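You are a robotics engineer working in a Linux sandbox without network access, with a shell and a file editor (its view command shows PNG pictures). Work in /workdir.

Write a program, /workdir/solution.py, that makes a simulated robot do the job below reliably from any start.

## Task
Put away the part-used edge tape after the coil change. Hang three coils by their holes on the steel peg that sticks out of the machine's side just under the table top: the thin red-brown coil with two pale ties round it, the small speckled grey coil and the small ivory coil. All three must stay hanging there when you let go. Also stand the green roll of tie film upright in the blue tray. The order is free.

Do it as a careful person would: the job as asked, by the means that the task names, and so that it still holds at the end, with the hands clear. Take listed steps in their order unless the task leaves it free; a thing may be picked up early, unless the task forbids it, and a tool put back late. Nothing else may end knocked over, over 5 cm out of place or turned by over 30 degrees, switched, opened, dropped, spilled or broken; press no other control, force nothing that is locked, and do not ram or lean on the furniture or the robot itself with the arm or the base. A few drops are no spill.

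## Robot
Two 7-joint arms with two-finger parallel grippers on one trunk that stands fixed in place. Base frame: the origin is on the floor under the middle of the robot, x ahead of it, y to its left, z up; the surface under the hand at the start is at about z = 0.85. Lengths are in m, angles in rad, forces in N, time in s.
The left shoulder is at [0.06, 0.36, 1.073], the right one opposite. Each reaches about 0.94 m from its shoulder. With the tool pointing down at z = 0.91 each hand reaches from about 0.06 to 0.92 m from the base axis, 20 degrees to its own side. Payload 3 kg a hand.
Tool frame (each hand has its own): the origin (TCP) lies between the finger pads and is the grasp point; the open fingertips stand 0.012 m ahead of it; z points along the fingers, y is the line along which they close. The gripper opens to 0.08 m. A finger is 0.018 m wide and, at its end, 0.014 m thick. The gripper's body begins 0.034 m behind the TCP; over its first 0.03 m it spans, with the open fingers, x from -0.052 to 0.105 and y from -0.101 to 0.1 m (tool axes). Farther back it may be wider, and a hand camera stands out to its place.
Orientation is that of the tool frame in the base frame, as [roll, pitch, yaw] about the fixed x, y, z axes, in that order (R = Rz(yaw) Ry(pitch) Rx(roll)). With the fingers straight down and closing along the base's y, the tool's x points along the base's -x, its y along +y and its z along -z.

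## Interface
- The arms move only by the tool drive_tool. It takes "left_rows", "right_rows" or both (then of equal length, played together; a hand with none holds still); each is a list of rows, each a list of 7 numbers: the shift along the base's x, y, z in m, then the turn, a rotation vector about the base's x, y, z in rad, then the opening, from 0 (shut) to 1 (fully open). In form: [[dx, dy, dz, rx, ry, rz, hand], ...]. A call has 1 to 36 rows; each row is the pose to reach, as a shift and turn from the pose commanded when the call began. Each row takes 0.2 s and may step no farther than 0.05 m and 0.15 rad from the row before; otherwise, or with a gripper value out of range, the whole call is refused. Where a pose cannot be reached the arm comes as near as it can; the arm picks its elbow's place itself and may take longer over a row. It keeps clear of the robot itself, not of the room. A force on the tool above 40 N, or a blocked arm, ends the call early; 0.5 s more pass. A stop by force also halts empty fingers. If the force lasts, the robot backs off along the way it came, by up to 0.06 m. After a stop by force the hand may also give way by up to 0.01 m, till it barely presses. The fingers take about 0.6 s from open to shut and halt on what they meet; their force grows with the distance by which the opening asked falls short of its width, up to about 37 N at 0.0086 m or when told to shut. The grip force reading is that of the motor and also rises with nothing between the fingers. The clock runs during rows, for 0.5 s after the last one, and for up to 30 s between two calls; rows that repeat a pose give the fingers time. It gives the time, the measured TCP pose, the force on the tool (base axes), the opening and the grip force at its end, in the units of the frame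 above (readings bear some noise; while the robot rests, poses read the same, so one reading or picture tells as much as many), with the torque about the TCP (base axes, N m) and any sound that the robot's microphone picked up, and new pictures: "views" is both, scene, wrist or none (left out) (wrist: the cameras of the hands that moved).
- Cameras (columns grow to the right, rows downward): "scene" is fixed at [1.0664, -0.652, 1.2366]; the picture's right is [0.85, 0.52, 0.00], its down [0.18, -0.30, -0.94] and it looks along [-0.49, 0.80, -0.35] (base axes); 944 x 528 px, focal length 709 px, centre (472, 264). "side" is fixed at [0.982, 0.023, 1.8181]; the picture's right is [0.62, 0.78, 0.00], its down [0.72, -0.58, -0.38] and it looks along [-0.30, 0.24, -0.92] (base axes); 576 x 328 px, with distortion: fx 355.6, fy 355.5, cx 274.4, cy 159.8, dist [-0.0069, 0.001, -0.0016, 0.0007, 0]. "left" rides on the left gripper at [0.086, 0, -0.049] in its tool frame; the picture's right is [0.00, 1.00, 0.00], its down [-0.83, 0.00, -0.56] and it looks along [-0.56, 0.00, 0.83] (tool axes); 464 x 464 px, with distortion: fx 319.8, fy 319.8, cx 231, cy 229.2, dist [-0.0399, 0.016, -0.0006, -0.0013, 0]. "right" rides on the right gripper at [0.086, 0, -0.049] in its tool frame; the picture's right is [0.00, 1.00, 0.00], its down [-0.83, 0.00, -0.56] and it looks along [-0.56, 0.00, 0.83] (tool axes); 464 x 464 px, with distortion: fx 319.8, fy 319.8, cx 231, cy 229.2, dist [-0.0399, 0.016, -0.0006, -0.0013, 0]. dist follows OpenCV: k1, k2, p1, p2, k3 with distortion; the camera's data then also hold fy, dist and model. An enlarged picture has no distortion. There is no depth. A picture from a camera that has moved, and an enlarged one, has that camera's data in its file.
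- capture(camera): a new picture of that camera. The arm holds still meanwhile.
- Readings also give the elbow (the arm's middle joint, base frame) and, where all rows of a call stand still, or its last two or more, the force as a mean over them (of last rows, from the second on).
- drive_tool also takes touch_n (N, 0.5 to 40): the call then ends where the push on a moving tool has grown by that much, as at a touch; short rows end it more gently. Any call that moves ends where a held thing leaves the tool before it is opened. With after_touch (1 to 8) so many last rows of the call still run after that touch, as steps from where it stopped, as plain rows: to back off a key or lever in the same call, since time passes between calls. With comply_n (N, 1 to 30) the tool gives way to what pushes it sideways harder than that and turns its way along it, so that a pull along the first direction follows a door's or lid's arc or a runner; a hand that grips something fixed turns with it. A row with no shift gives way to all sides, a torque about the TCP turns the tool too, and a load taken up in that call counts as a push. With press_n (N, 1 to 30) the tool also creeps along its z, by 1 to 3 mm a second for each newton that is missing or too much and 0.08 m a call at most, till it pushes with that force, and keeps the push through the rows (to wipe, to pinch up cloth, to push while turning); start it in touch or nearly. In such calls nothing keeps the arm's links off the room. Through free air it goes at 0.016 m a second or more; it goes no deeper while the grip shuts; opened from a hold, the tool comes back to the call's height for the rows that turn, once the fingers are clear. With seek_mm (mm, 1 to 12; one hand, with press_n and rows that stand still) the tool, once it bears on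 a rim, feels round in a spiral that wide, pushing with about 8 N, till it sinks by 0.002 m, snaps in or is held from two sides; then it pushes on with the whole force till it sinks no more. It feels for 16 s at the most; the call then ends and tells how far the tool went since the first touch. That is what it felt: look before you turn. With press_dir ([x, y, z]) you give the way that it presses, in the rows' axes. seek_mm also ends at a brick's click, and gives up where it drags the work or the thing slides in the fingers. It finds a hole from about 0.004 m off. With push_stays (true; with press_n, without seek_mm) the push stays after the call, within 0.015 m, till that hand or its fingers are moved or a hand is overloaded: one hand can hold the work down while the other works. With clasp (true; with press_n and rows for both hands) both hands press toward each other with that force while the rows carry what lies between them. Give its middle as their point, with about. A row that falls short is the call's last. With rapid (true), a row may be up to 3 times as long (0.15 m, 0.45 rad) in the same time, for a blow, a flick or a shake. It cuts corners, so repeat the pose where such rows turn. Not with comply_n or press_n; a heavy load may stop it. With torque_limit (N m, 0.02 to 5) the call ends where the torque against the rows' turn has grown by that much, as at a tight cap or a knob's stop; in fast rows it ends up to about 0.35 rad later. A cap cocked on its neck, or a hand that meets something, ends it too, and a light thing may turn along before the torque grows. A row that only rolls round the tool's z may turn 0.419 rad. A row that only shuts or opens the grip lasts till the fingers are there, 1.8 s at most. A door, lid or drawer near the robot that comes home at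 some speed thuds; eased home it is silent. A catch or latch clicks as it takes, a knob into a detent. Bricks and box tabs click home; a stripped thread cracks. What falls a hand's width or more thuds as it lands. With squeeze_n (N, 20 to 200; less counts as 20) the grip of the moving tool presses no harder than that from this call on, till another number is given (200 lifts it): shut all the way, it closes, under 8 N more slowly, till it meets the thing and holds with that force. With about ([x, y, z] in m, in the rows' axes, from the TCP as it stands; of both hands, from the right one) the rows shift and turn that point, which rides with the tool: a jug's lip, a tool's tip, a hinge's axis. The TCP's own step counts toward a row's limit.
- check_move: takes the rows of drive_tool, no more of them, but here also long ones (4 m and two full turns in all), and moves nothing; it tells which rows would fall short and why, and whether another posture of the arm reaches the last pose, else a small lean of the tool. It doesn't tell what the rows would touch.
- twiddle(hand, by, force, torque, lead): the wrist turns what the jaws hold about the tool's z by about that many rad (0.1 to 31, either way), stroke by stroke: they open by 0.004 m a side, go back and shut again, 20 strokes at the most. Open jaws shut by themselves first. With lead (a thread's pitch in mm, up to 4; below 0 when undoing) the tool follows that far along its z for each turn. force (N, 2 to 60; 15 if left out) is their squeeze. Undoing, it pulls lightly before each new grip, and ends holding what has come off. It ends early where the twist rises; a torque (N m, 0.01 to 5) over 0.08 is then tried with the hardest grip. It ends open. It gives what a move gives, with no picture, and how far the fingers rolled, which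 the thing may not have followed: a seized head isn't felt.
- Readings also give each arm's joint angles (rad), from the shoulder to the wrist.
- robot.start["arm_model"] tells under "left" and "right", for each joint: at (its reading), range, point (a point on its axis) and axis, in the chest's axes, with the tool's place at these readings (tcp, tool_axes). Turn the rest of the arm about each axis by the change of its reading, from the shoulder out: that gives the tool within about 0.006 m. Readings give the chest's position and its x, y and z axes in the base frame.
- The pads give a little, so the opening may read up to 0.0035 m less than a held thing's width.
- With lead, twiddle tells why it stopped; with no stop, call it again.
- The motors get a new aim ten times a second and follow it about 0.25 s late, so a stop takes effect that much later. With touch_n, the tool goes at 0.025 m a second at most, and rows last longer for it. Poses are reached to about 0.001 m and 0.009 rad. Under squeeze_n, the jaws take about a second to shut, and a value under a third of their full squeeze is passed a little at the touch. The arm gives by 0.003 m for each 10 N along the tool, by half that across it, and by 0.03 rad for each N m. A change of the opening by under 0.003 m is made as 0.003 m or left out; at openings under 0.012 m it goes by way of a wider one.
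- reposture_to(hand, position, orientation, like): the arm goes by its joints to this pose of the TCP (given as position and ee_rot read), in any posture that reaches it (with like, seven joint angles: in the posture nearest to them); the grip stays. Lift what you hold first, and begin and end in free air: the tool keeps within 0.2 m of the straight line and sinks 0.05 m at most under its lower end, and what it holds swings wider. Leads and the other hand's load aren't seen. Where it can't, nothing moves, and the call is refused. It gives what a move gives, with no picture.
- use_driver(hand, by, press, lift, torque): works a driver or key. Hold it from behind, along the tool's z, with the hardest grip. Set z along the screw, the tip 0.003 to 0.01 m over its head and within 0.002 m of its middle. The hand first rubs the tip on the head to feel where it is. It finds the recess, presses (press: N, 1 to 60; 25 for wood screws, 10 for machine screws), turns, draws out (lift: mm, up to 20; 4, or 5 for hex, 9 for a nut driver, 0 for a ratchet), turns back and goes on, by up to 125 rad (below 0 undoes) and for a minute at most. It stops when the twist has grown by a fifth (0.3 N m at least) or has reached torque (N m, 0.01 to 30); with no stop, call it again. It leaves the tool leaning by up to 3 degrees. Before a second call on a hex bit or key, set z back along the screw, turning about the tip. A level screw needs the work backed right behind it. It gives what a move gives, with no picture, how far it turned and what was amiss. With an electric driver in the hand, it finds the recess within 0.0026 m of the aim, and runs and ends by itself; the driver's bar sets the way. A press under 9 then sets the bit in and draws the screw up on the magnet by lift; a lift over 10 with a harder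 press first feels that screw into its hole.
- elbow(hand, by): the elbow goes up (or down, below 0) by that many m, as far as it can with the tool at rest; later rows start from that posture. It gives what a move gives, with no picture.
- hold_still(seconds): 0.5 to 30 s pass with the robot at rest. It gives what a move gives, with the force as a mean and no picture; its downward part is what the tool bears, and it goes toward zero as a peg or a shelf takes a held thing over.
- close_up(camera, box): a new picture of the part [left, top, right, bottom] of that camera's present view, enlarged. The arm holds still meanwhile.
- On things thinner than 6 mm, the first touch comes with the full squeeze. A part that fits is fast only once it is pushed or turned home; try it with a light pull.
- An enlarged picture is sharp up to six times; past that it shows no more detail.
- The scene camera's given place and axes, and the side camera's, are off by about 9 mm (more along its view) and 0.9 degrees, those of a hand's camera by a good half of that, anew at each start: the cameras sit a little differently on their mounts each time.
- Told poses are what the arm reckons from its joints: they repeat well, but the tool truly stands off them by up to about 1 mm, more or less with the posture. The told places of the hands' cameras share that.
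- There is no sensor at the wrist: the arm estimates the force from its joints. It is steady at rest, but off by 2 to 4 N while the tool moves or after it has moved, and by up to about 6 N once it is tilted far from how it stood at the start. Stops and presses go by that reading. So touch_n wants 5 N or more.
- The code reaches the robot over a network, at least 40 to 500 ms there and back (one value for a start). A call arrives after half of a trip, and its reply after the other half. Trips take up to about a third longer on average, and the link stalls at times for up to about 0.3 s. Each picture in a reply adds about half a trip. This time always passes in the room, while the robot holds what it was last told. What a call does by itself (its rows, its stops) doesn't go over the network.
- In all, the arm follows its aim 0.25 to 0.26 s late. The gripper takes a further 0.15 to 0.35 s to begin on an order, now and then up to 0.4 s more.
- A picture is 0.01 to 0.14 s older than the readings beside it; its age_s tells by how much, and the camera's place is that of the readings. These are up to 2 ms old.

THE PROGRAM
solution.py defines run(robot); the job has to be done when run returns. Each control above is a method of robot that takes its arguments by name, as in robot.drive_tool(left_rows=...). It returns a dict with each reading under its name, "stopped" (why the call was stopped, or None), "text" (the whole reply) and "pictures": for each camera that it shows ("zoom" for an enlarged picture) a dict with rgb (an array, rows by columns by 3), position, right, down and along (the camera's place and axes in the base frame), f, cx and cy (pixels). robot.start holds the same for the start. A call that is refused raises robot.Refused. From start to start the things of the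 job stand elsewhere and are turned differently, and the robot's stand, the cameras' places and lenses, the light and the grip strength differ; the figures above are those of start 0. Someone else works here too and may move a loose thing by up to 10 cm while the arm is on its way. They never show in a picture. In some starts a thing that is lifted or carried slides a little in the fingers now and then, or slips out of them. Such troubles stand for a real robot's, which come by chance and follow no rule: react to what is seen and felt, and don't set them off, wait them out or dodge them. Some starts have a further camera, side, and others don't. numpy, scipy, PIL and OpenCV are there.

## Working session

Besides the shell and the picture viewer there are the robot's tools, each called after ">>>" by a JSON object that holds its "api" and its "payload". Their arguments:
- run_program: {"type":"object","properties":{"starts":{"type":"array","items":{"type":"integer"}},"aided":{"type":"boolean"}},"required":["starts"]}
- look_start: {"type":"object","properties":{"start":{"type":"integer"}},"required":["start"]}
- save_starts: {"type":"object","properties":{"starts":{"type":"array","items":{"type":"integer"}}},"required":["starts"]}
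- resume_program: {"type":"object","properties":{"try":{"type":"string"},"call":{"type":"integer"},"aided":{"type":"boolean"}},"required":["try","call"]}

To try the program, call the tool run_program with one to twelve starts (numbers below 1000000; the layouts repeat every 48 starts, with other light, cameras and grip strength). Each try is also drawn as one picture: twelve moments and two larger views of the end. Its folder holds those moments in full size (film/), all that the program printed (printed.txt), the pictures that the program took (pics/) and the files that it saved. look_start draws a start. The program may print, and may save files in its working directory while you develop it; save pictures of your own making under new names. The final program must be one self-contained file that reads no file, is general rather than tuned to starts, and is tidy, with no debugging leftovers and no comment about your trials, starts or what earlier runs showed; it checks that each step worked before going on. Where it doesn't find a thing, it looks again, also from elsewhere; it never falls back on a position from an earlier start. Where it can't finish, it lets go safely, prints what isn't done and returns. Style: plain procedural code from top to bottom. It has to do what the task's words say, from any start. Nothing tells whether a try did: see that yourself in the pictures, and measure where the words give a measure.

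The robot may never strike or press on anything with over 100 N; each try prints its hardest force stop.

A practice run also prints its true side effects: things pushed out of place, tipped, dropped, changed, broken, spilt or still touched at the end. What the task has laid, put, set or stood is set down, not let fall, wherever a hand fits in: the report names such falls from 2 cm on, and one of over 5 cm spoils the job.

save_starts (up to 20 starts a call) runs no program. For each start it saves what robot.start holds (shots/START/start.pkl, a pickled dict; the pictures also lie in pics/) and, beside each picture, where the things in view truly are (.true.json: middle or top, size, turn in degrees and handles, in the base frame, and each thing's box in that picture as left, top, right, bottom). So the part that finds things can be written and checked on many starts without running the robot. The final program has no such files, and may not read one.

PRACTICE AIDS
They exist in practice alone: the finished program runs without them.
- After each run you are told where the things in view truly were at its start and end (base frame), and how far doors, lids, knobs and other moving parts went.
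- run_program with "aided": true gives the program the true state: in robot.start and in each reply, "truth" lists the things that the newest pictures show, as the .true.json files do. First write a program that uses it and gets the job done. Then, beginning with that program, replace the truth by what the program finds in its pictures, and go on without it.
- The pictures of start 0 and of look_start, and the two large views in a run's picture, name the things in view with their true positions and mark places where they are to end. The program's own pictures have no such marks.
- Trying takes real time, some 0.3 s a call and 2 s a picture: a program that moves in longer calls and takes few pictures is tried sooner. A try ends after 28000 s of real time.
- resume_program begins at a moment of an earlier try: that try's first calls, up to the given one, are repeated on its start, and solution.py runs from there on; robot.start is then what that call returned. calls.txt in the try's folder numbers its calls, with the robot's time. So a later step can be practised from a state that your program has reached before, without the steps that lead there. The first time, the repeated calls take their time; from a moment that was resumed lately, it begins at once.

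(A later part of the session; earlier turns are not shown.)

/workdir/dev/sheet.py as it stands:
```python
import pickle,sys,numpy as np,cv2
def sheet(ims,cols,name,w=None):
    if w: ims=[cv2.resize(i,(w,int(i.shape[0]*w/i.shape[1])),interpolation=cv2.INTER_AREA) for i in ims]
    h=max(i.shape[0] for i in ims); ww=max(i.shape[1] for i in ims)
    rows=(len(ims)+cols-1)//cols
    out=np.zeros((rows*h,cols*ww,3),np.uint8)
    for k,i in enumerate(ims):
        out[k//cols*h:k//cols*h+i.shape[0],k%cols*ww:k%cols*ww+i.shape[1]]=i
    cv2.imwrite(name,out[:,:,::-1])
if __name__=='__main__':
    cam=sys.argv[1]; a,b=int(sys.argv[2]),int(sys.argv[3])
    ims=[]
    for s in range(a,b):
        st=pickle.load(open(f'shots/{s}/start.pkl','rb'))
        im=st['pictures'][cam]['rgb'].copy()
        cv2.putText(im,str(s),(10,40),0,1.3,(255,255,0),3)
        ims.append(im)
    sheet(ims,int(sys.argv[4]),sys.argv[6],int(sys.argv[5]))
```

View /workdir/viz/s0.png

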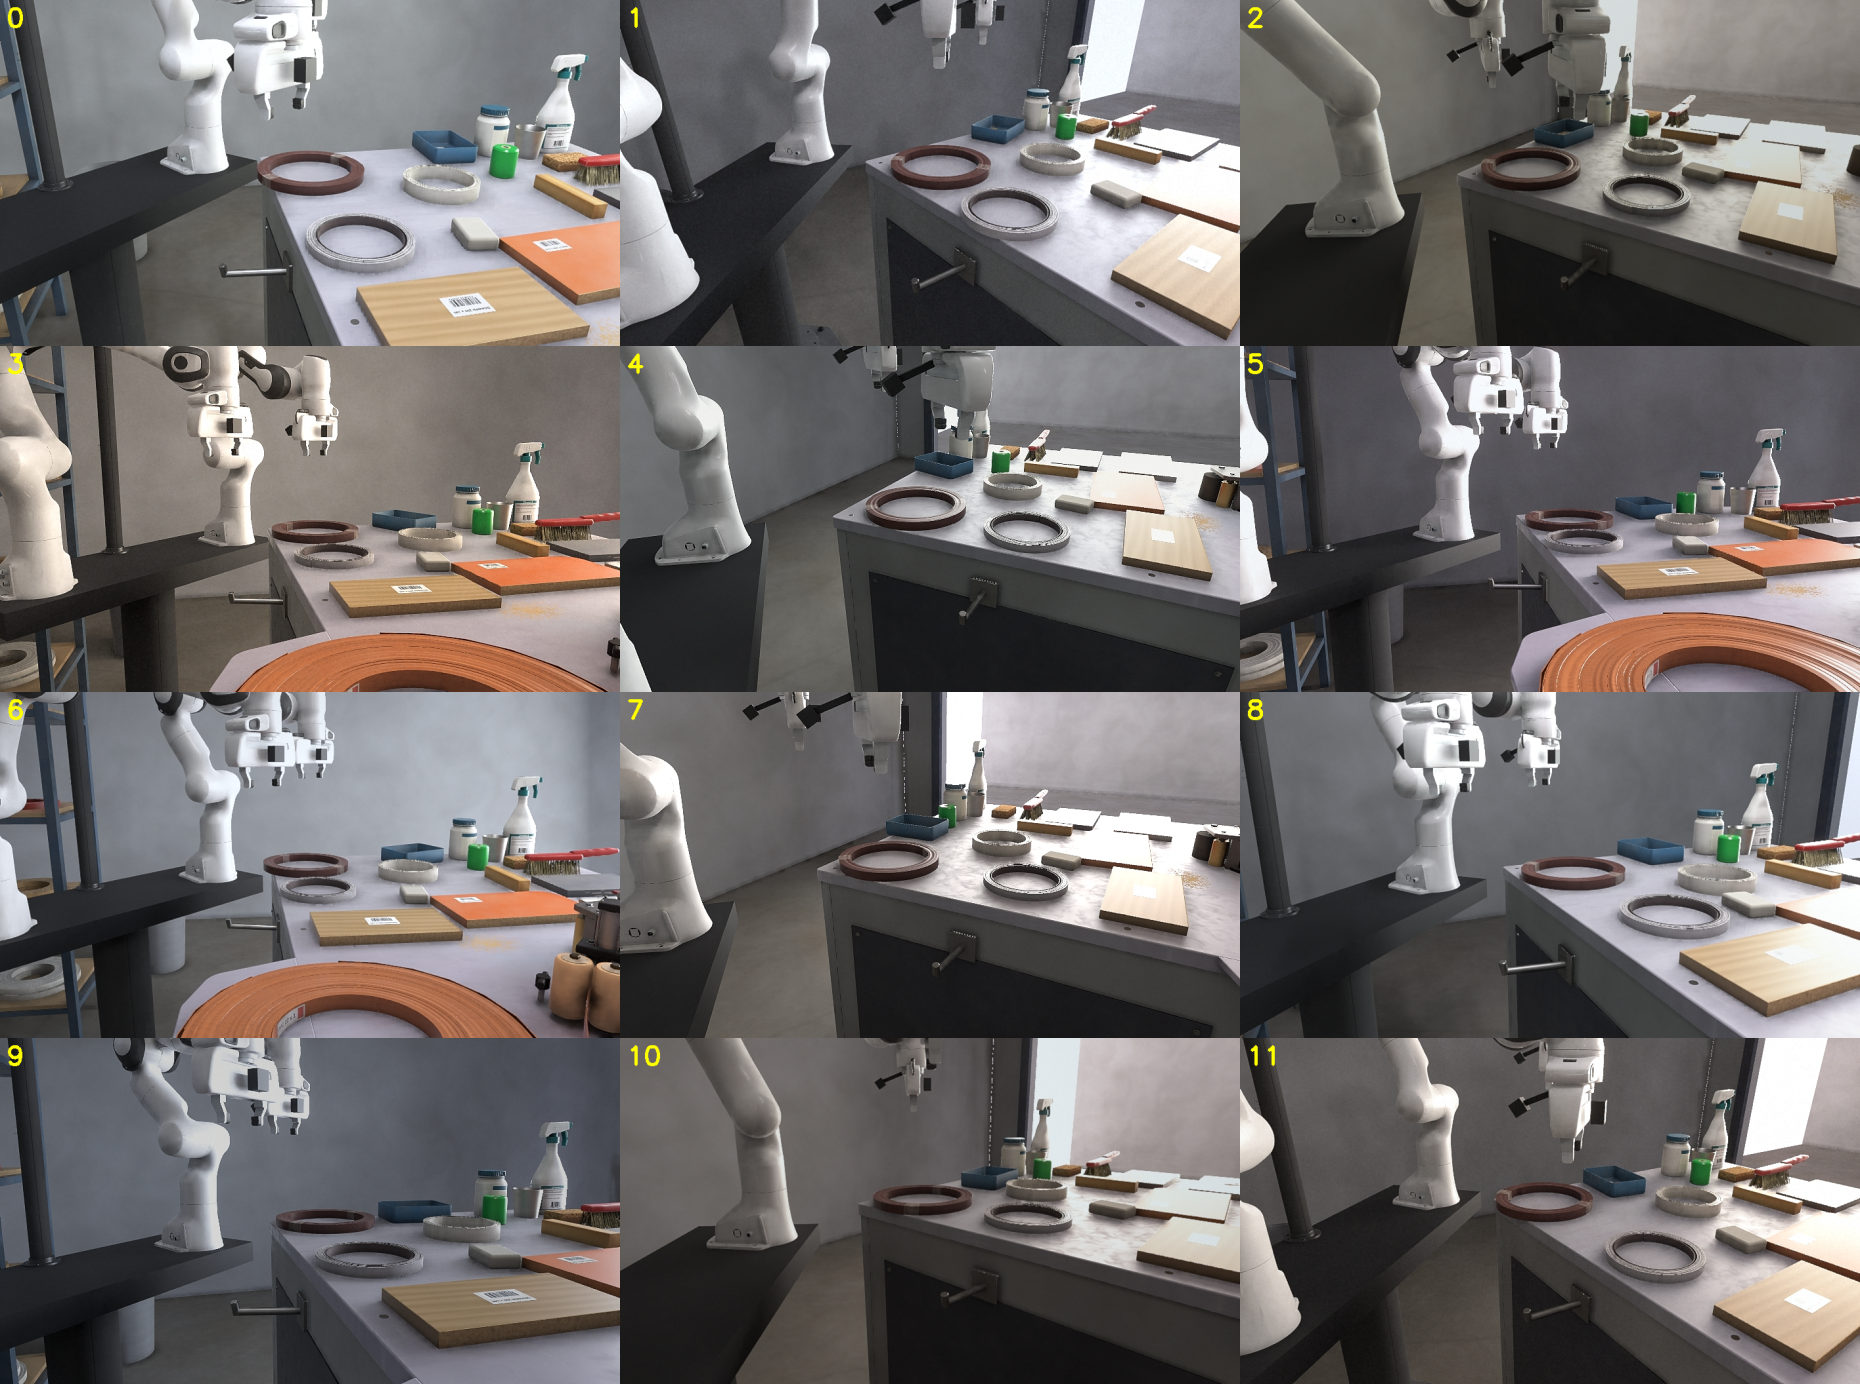

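```bash
cd /workdir; python3 dev/sheet.py right 0 20 5 380 viz/r0.png; python3 dev/sheet.py left 0 20 5 380 viz/l0.png; python3 dev/sheet.py side 0 16 4 470 viz/d0.png
python3 - <<'E'
import json,pickle,glob,numpy as np
for s in range(36):
    st=pickle.load(open(f'shots/{s}/start.pkl','rb'))
    P=st['pictures']
    print(s,st['left_position'],st['right_position'],st['left_ee_rot'],st['right_ee_rot'],list(P),P['right']['f'],P['right']['rgb'].shape,P['scene']['rgb'].shape,P['scene']['position'],st['chest position'])
for f in glob.glob(f'shots/0/pics/*.true.json'):
    print(f)
    for t in json.load(open(f))['things']: print('  ',t)
E
```

```text
0 [0.4374, 0.3116, 1.1631] [0.6324, -0.0391, 1.0778] [-3.142, 0.0, 3.142] [3.141, 0.0, -3.14] ['scene', 'right', 'left', 'side'] 319.8 (464, 464, 3) (528, 944, 3) [ 1.0664 -0.652   1.2366] [-0.0, 0.0002, 1.073]
1 [0.6454, 0.2282, 1.1544] [0.5694, -0.1927, 1.1438] [3.142, -0.002, -3.142] [3.141, 0.0, -3.141] ['scene', 'right', 'left', 'side'] 319.8 (464, 464, 3) (528, 944, 3) [ 0.6168 -0.8341  1.2054] [-0.0, -0.0, 1.0728]
2 [0.3844, 0.4713, 1.0609] [0.4854, 0.013, 1.0826] [-3.141, 0.0, 3.142] [-3.14, -0.002, -3.142] ['scene', 'right', 'left', 'side'] 319.8 (464, 464, 3) (528, 944, 3) [ 0.3227 -0.5967  1.2181] [-0.0001, -0.0, 1.0731]
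3 [0.4583, 0.2953, 1.0872] [0.4066, -0.0545, 1.0941] [-3.141, 0.0, 3.142] [3.142, -0.002, 3.142] ['scene', 'right', 'left', 'side'] 319.8 (464, 464, 3) (528, 944, 3) [ 1.2789 -0.9499  1.129 ] [-0.0002, 0.0002, 1.0729]
4 [0.5009, 0.2762, 1.1482] [0.5236, -0.1278, 1.1119] [3.142, 0.002, -3.14] [-3.141, 0.0, 3.141] ['scene', 'right', 'left', 'side'] 319.8 (464, 464, 3) (528, 944, 3) [ 0.2935 -0.7228  1.2247] [-0.0, -0.0001, 1.0732]
5 [0.4223, 0.3913, 1.0692] [0.5414, -0.0197, 1.1176] [-3.141, -0.002, 3.141] [-3.142, 0.0, 3.141] ['scene', 'right', 'left', 'side'] 319.8 (464, 464, 3) (528, 944, 3) [ 1.2159 -0.859   1.1223] [0.0, -0.0, 1.073]
6 [0.4062, 0.4661, 1.1204] [0.5855, 0.048, 1.1163] [-3.142, 0.0, -3.141] [3.141, 0.0, -3.141] ['scene', 'right', 'left', 'side'] 319.8 (464, 464, 3) (528, 944, 3) [ 1.349  -0.7623  1.1649] [-0.0, -0.0001, 1.0731]
7 [0.3731, 0.4091, 1.1465] [0.4832, 0.0434, 1.1379] [3.141, 0.0, -3.142] [3.14, 0.002, -3.14] ['scene', 'right', 'left', 'side'] 319.8 (464, 464, 3) (528, 944, 3) [ 0.3827 -0.5962  1.1906] [-0.0001, -0.0, 1.0732]
8 [0.4199, 0.3467, 1.0731] [0.4084, -0.042, 1.0759] [3.142, -0.002, -3.141] [-3.142, 0.0, -3.142] ['scene', 'right', 'left', 'side'] 319.8 (464, 464, 3) (528, 944, 3) [ 0.8674 -0.7131  1.1051] [-0.0, -0.0, 1.0731]
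9 [0.357, 0.4028, 1.097] [0.5159, 0.0267, 1.1019] [3.141, 0.002, -3.14] [-3.142, 0.0, 3.141] ['scene', 'right', 'left', 'side'] 319.8 (464, 464, 3) (528, 944, 3) [ 1.0196 -0.5912  1.0508] [-0.0001, -0.0001, 1.073]
10 [0.4594, 0.4987, 1.0884] [0.4851, -0.0099, 1.1624] [-3.141, 0.002, -3.14] [3.142, -0.002, -3.141] ['scene', 'right', 'left', 'side'] 319.8 (464, 464, 3) (528, 944, 3) [ 0.4393 -0.6655  1.0969] [-0.0001, 0.0, 1.0732]
11 [0.4724, 0.2925, 1.1432] [0.5994, -0.1709, 1.0614] [-3.141, 0.0, -3.14] [-3.141, 0.0, 3.141] ['scene', 'right', 'left', 'side'] 319.8 (464, 464, 3) (528, 944, 3) [ 0.7062 -0.8236  1.2008] [-0.0, -0.0001, 1.0729]
12 [0.3483, 0.4337, 1.0979] [0.5985, -0.03, 1.1666] [-3.141, 0.0, 3.14] [3.142, 0.0, 3.142] ['scene', 'right', 'left', 'side'] 319.8 (464, 464, 3) (528, 944, 3) [ 0.4563 -0.6436  1.1178] [-0.0001, 0.0, 1.0731]
13 [0.5615, 0.3253, 1.0972] [0.5095, -0.158, 1.1419] [-3.142, 0.0, -3.142] [-3.141, 0.0, 3.141] ['scene', 'right', 'left', 'side'] 319.8 (464, 464, 3) (528, 944, 3) [ 0.6701 -0.828   1.1622] [-0.0, 0.0, 1.0727]
14 [0.4791, 0.1954, 1.1294] [0.558, -0.259, 1.0681] [3.141, 0.002, 3.14] [3.142, 0.0, 3.142] ['scene', 'right', 'left', 'side'] 319.8 (464, 464, 3) (528, 944, 3) [ 0.0744 -0.6353  1.0759] [0.0, -0.0001, 1.0729]
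15 [0.3996, 0.3808, 1.1276] [0.6456, -0.1038, 1.079] [-3.141, -0.002, -3.142] [-3.142, 0.0, -3.142] ['scene', 'right', 'left', 'side'] 319.8 (464, 464, 3) (528, 944, 3) [ 1.0823 -0.5061  1.2278] [-0.0, -0.0, 1.0728]
16 [0.5993, 0.2489, 1.1306] [0.6431, -0.2377, 1.1221] [-3.141, 0.0, -3.141] [-3.142, 0.0, 3.141] ['scene', 'right', 'left', 'side'] 319.8 (464, 464, 3) (528, 944, 3) [ 1.3841 -1.0172  1.169 ] [0.0, 0.0, 1.073]
17 [0.5018, 0.3245, 1.168] [0.528, -0.053, 1.1146] [-3.141, 0.0, -3.142] [3.141, 0.0, -3.141] ['scene', 'right', 'left', 'side'] 319.8 (464, 464, 3) (528, 944, 3) [ 0.7259 -1.0584  1.3034] [0.0001, 0.0001, 1.0732]
18 [0.5965, 0.2398, 1.0746] [0.5088, -0.2617, 1.0754] [-3.141, 0.0, -3.14] [3.141, 0.0, 3.141] ['scene', 'right', 'left', 'side'] 319.8 (464, 464, 3) (528, 944, 3) [ 0.1229 -0.7415  1.0468] [0.0, 0.0, 1.0729]
19 [0.6077, 0.2577, 1.1465] [0.592, -0.3024, 1.1481] [3.14, 0.0, -3.14] [3.141, 0.0, -3.141] ['scene', 'right', 'left', 'side'] 319.8 (464, 464, 3) (528, 944, 3) [ 0.5836 -0.8548  1.1548] [-0.0, 0.0, 1.073]
20 [0.6621, 0.2185, 1.0747] [0.5672, -0.341, 1.133] [-3.141, 0.0, -3.141] [-3.141, 0.0, -3.138] ['scene', 'right', 'left', 'side'] 319.8 (464, 464, 3) (528, 944, 3) [ 1.4313 -0.6887  1.3767] [-0.0001, -0.0, 1.073]
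21 [0.4974, 0.4327, 1.1116] [0.5446, 0.0011, 1.0878] [-3.142, 0.0, 3.141] [-3.141, 0.0, -3.141] ['scene', 'right', 'left', 'side'] 319.8 (464, 464, 3) (528, 944, 3) [ 1.2287 -0.5008  1.0885] [0.0, -0.0, 1.0731]
22 [0.3859, 0.3596, 1.145] [0.5631, 0.031, 1.1236] [-3.141, 0.0, -3.141] [3.141, 0.0, 3.141] ['scene', 'right', 'left', 'side'] 319.8 (464, 464, 3) (528, 944, 3) [ 0.4904 -0.6577  1.1074] [0.0001, 0.0001, 1.073]
23 [0.3595, 0.3817, 1.1622] [0.5942, 0.0032, 1.1039] [-3.135, -0.003, -3.138] [-3.141, 0.0, -3.141] ['scene', 'right', 'left', 'side'] 319.8 (464, 464, 3) (528, 944, 3) [-0.09    0.8092  1.2787] [-0.0, 0.0, 1.073]
24 [0.3435, 0.3898, 1.1163] [0.4838, 0.0352, 1.1183] [-3.141, 0.0, 3.141] [-3.142, 0.0, 3.141] ['scene', 'right', 'left', 'side'] 319.8 (464, 464, 3) (528, 944, 3) [ 0.2873 -0.6102  1.1338] [0.0, -0.0, 1.073]
25 [0.4314, 0.3605, 1.1222] [0.5855, -0.0472, 1.1564] [-3.142, 0.002, -3.136] [-3.141, 0.0, 3.14] ['scene', 'right', 'left', 'side'] 319.8 (464, 464, 3) (528, 944, 3) [ 1.597  -0.4645  1.4397] [-0.0002, 0.0001, 1.073]
26 [0.529, 0.3634, 1.0847] [0.5386, -0.0952, 1.0862] [3.141, 0.0, 3.14] [3.141, 0.0, -3.14] ['scene', 'right', 'left', 'side'] 319.8 (464, 464, 3) (528, 944, 3) [ 0.486  -0.7398  1.1737] [-0.0, 0.0, 1.073]
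27 [0.481, 0.2396, 1.1202] [0.5424, -0.2774, 1.1103] [-3.142, 0.0, 3.142] [-3.142, 0.0, 3.141] ['scene', 'right', 'left', 'side'] 319.8 (464, 464, 3) (528, 944, 3) [ 0.2677 -0.788   1.1887] [-0.0, -0.0, 1.073]
28 [0.3695, 0.4736, 1.112] [0.5984, -0.0329, 1.1311] [3.135, -0.002, 3.138] [3.141, 0.0, -3.138] ['scene', 'right', 'left', 'side'] 319.8 (464, 464, 3) (528, 944, 3) [ 0.305  -0.6932  1.0883] [0.0, 0.0, 1.0732]
29 [0.3724, 0.5254, 1.1496] [0.4095, 0.0304, 1.1083] [3.142, -0.001, 3.14] [-3.142, 0.0, 3.142] ['scene', 'right', 'left', 'side'] 319.8 (464, 464, 3) (528, 944, 3) [ 0.6933 -0.6028  1.2134] [-0.0, -0.0001, 1.0731]
30 [0.4681, 0.4257, 1.1559] [0.6422, -0.0251, 1.0903] [3.142, 0.0, -3.141] [3.141, 0.0, -3.141] ['scene', 'right', 'left', 'side'] 319.8 (464, 464, 3) (528, 944, 3) [ 0.4447 -0.7195  1.1222] [0.0001, 0.0002, 1.073]
31 [0.5201, 0.4575, 1.1008] [0.4082, -0.0422, 1.0667] [3.142, 0.0, 3.14] [3.142, 0.0, 3.14] ['scene', 'right', 'left', 'side'] 319.8 (464, 464, 3) (528, 944, 3) [ 0.7833 -0.7241  1.1183] [0.0001, -0.0001, 1.0729]
32 [0.5712, 0.3864, 1.1029] [0.5187, -0.132, 1.0586] [-3.141, 0.0, -3.141] [-3.141, 0.0, 3.142] ['scene', 'right', 'left', 'side'] 319.8 (464, 464, 3) (528, 944, 3) [ 1.1447 -0.637   1.0848] [-0.0001, -0.0, 1.0728]
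33 [0.3935, 0.3458, 1.0916] [0.408, -0.0423, 1.0933] [3.141, 0.0, -3.14] [-3.141, 0.0, -3.142] ['scene', 'right', 'left', 'side'] 319.8 (464, 464, 3) (528, 944, 3) [ 0.7335 -0.7069  1.188 ] [0.0, -0.0002, 1.0731]
34 [0.3664, 0.3981, 1.0886] [0.5598, -0.0464, 1.1245] [-3.141, 0.0, -3.142] [3.142, 0.0, 3.142] ['scene', 'right', 'left', 'side'] 319.8 (464, 464, 3) (528, 944, 3) [ 0.5731 -0.6616  1.2431] [0.0002, 0.0003, 1.073]
35 [0.6025, 0.1998, 1.1214] [0.5738, -0.2254, 1.0625] [-3.142, 0.0, 3.141] [-3.141, 0.0, -3.14] ['scene', 'right', 'left', 'side'] 319.8 (464, 464, 3) (528, 944, 3) [ 0.5238 -1.2295  1.1964] [-0.0, -0.0, 1.0729]
shots/0/pics/000_side.true.json
   {'name': 'red-brown tape coil', 'centre': [0.527, 0.228, 0.861], 'size': [0.256, 0.256, 0.022], 'yaw': 130.0, 'tilt': 0, 'foot_top_z': [0.85, 0.872], 'box': [194, 96, 280, 174]}
   {'name': 'coil peg', 'top': [0.578, -0.059, 0.757], 'size': [0.014, 0.11], 'yaw': -45.0}
   {'name': 'small grey tape coil', 'centre': [0.774, -0.013, 0.859], 'size': [0.19, 0.19, 0.018], 'yaw': -23.0, 'tilt': 0, 'foot_top_z': [0.85, 0.868], 'box': [183, 215, 253, 286]}
   {'name': 'small ivory tape coil', 'centre': [0.816, 0.308, 0.866], 'size': [0.17, 0.17, 0.032], 'yaw': 122.0, 'tilt': 0, 'foot_top_z': [0.85, 0.882], 'box': [291, 160, 352, 218]}
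   {'name': 'green tie film roll', 'centre': [0.913, 0.489, 0.886], 'size': [0.061, 0.058, 0.072], 'yaw': -65.0, 'tilt': 0, 'foot_top_z': [0.85, 0.922], 'box': [380, 160, 408, 188]}
   {'name': 'offcut tray', 'top': [0.742, 0.571, 0.854], 'size': [0.164, 0.114], 'yaw': 130.0}
   {'name': 'hard felt pad', 'centre': [0.933, 0.113, 0.862], 'size': [0.085, 0.055, 0.025], 'yaw': -55.0, 'tilt': 0, 'foot_top_z': [0.85, 0.875], 'box': [280, 249, 308, 288]}
   {'name': 'part label', 'centre': [0.976, -0.113, 0.868], 'size': [0.06, 0.04, 0.0], 'yaw': -135.0, 'tilt': 0, 'foot_top_z': [0.868, 0.869]}
   {'name': 'oak drawer panel', 'centre': [0.976, -0.113, 0.859], 'size': [0.26, 0.14, 0.018], 'yaw': -135.0, 'tilt': 0, 'foot_top_z': [0.85, 0.868], 'box': [180, 305, 289, 333]}
shots/0/pics/000_scene.true.json
   {'name': 'red-brown tape coil', 'centre': [0.527, 0.228, 0.861], 'size': [0.256, 0.256, 0.022], 'yaw': 130.0, 'tilt': 0, 'foot_top_z': [0.85, 0.872], 'box': [391, 230, 555, 299]}
   {'name': 'coil peg', 'top': [0.578, -0.059, 0.757], 'size': [0.014, 0.11], 'yaw': -45.0}
   {'name': 'small grey tape coil', 'centre': [0.774, -0.013, 0.859], 'size': [0.19, 0.19, 0.018], 'yaw': -23.0, 'tilt': 0, 'foot_top_z': [0.85, 0.868], 'box': [466, 324, 633, 417]}
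   {'name': 'small ivory tape coil', 'centre': [0.816, 0.308, 0.866], 'size': [0.17, 0.17, 0.032], 'yaw': 122.0, 'tilt': 0, 'foot_top_z': [0.85, 0.882], 'box': [612, 251, 732, 313]}
   {'name': 'green tie film roll', 'centre': [0.913, 0.489, 0.886], 'size': [0.061, 0.058, 0.072], 'yaw': -65.0, 'tilt': 0, 'foot_top_z': [0.85, 0.922], 'box': [744, 220, 790, 273]}
   {'name': 'offcut tray', 'top': [0.742, 0.571, 0.854], 'size': [0.164, 0.114], 'yaw': 130.0}
   {'name': 'hard felt pad', 'centre': [0.933, 0.113, 0.862], 'size': [0.085, 0.055, 0.025], 'yaw': -55.0, 'tilt': 0, 'foot_top_z': [0.85, 0.875], 'box': [687, 332, 760, 382]}
   {'name': 'part label', 'centre': [0.976, -0.113, 0.868], 'size': [0.06, 0.04, 0.0], 'yaw': -135.0, 'tilt': 0, 'foot_top_z': [0.868, 0.869], 'box': [669, 447, 755, 484]}
   {'name': 'oak drawer panel', 'centre': [0.976, -0.113, 0.859], 'size': [0.26, 0.14, 0.018], 'yaw': -135.0, 'tilt': 0, 'foot_top_z': [0.85, 0.868], 'box': [542, 407, 899, 528]}
shots/0/pics/000_right.true.json
   {'name': 'red-brown tape coil', 'centre': [0.527, 0.228, 0.861], 'size': [0.256, 0.256, 0.022], 'yaw': 130.0, 'tilt': 0, 'foot_top_z': [0.85, 0.872], 'box': [429, -9, 470, 141]}
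   {'name': 'coil peg', 'top': [0.578, -0.059, 0.757], 'size': [0.014, 0.11], 'yaw': -45.0}
   {'name': 'small grey tape coil', 'centre': [0.774, -0.013, 0.859], 'size': [0.19, 0.19, 0.018], 'yaw': -23.0, 'tilt': 0, 'foot_top_z': [0.85, 0.868], 'box': [167, 185, 346, 330]}
   {'name': 'small ivory tape coil', 'centre': [0.816, 0.308, 0.866], 'size': [0.17, 0.17, 0.032], 'yaw': 122.0, 'tilt': 0, 'foot_top_z': [0.85, 0.882], 'box': [451, 271, 470, 338]}
   {'name': 'green tie film roll', 'centre': [0.913, 0.489, 0.886], 'size': [0.061, 0.058, 0.072], 'yaw': -65.0, 'tilt': 0, 'foot_top_z': [0.85, 0.922]}
   {'name': 'offcut tray', 'top': [0.742, 0.571, 0.854], 'size': [0.164, 0.114], 'yaw': 130.0}
   {'name': 'hard felt pad', 'centre': [0.933, 0.113, 0.862], 'size': [0.085, 0.055, 0.025], 'yaw': -55.0, 'tilt': 0, 'foot_top_z': [0.85, 0.875], 'box': [307, 331, 381, 383]}
   {'name': 'part label', 'centre': [0.976, -0.113, 0.868], 'size': [0.06, 0.04, 0.0], 'yaw': -135.0, 'tilt': 0, 'foot_top_z': [0.868, 0.869], 'box': [154, 366, 205, 394]}
   {'name': 'oak drawer panel', 'centre': [0.976, -0.113, 0.859], 'size': [0.26, 0.14, 0.018], 'yaw': -135.0, 'tilt': 0, 'foot_top_z': [0.85, 0.868], 'box': [73, 301, 277, 426]}
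shots/0/pics/000_left.true.json
   {'name': 'red-brown tape coil', 'centre': [0.527, 0.228, 0.861], 'size': [0.256, 0.256, 0.022], 'yaw': 130.0, 'tilt': 0, 'foot_top_z': [0.85, 0.872], 'box': [50, 76, 269, 276]}
   {'name': 'coil peg', 'top': [0.578, -0.059, 0.757], 'size': [0.014, 0.11], 'yaw': -45.0}
   {'name': 'small grey tape coil', 'centre': [0.774, -0.013, 0.859], 'size': [0.19, 0.19, 0.018], 'yaw': -23.0, 'tilt': 0, 'foot_top_z': [0.85, 0.868], 'box': [-9, 279, 94, 361]}
   {'name': 'small ivory tape coil', 'centre': [0.816, 0.308, 0.866], 'size': [0.17, 0.17, 0.032], 'yaw': 122.0, 'tilt': 0, 'foot_top_z': [0.85, 0.882], 'box': [180, 304, 279, 380]}
   {'name': 'green tie film roll', 'centre': [0.913, 0.489, 0.886], 'size': [0.061, 0.058, 0.072], 'yaw': -65.0, 'tilt': 0, 'foot_top_z': [0.85, 0.922], 'box': [308, 361, 350, 414]}
   {'name': 'offcut tray', 'top': [0.742, 0.571, 0.854], 'size': [0.164, 0.114], 'yaw': 130.0}
   {'name': 'hard felt pad', 'centre': [0.933, 0.113, 0.862], 'size': [0.085, 0.055, 0.025], 'yaw': -55.0, 'tilt': 0, 'foot_top_z': [0.85, 0.875], 'box': [104, 362, 154, 398]}
   {'name': 'part label', 'centre': [0.976, -0.113, 0.868], 'size': [0.06, 0.04, 0.0], 'yaw': -135.0, 'tilt': 0, 'foot_top_z': [0.868, 0.869], 'box': [1, 384, 20, 398]}
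   {'name': 'oak drawer panel', 'centre': [0.976, -0.113, 0.859], 'size': [0.26, 0.14, 0.018], 'yaw': -135.0, 'tilt': 0, 'foot_top_z': [0.85, 0.868], 'box': [-9, 350, 32, 409]}
```

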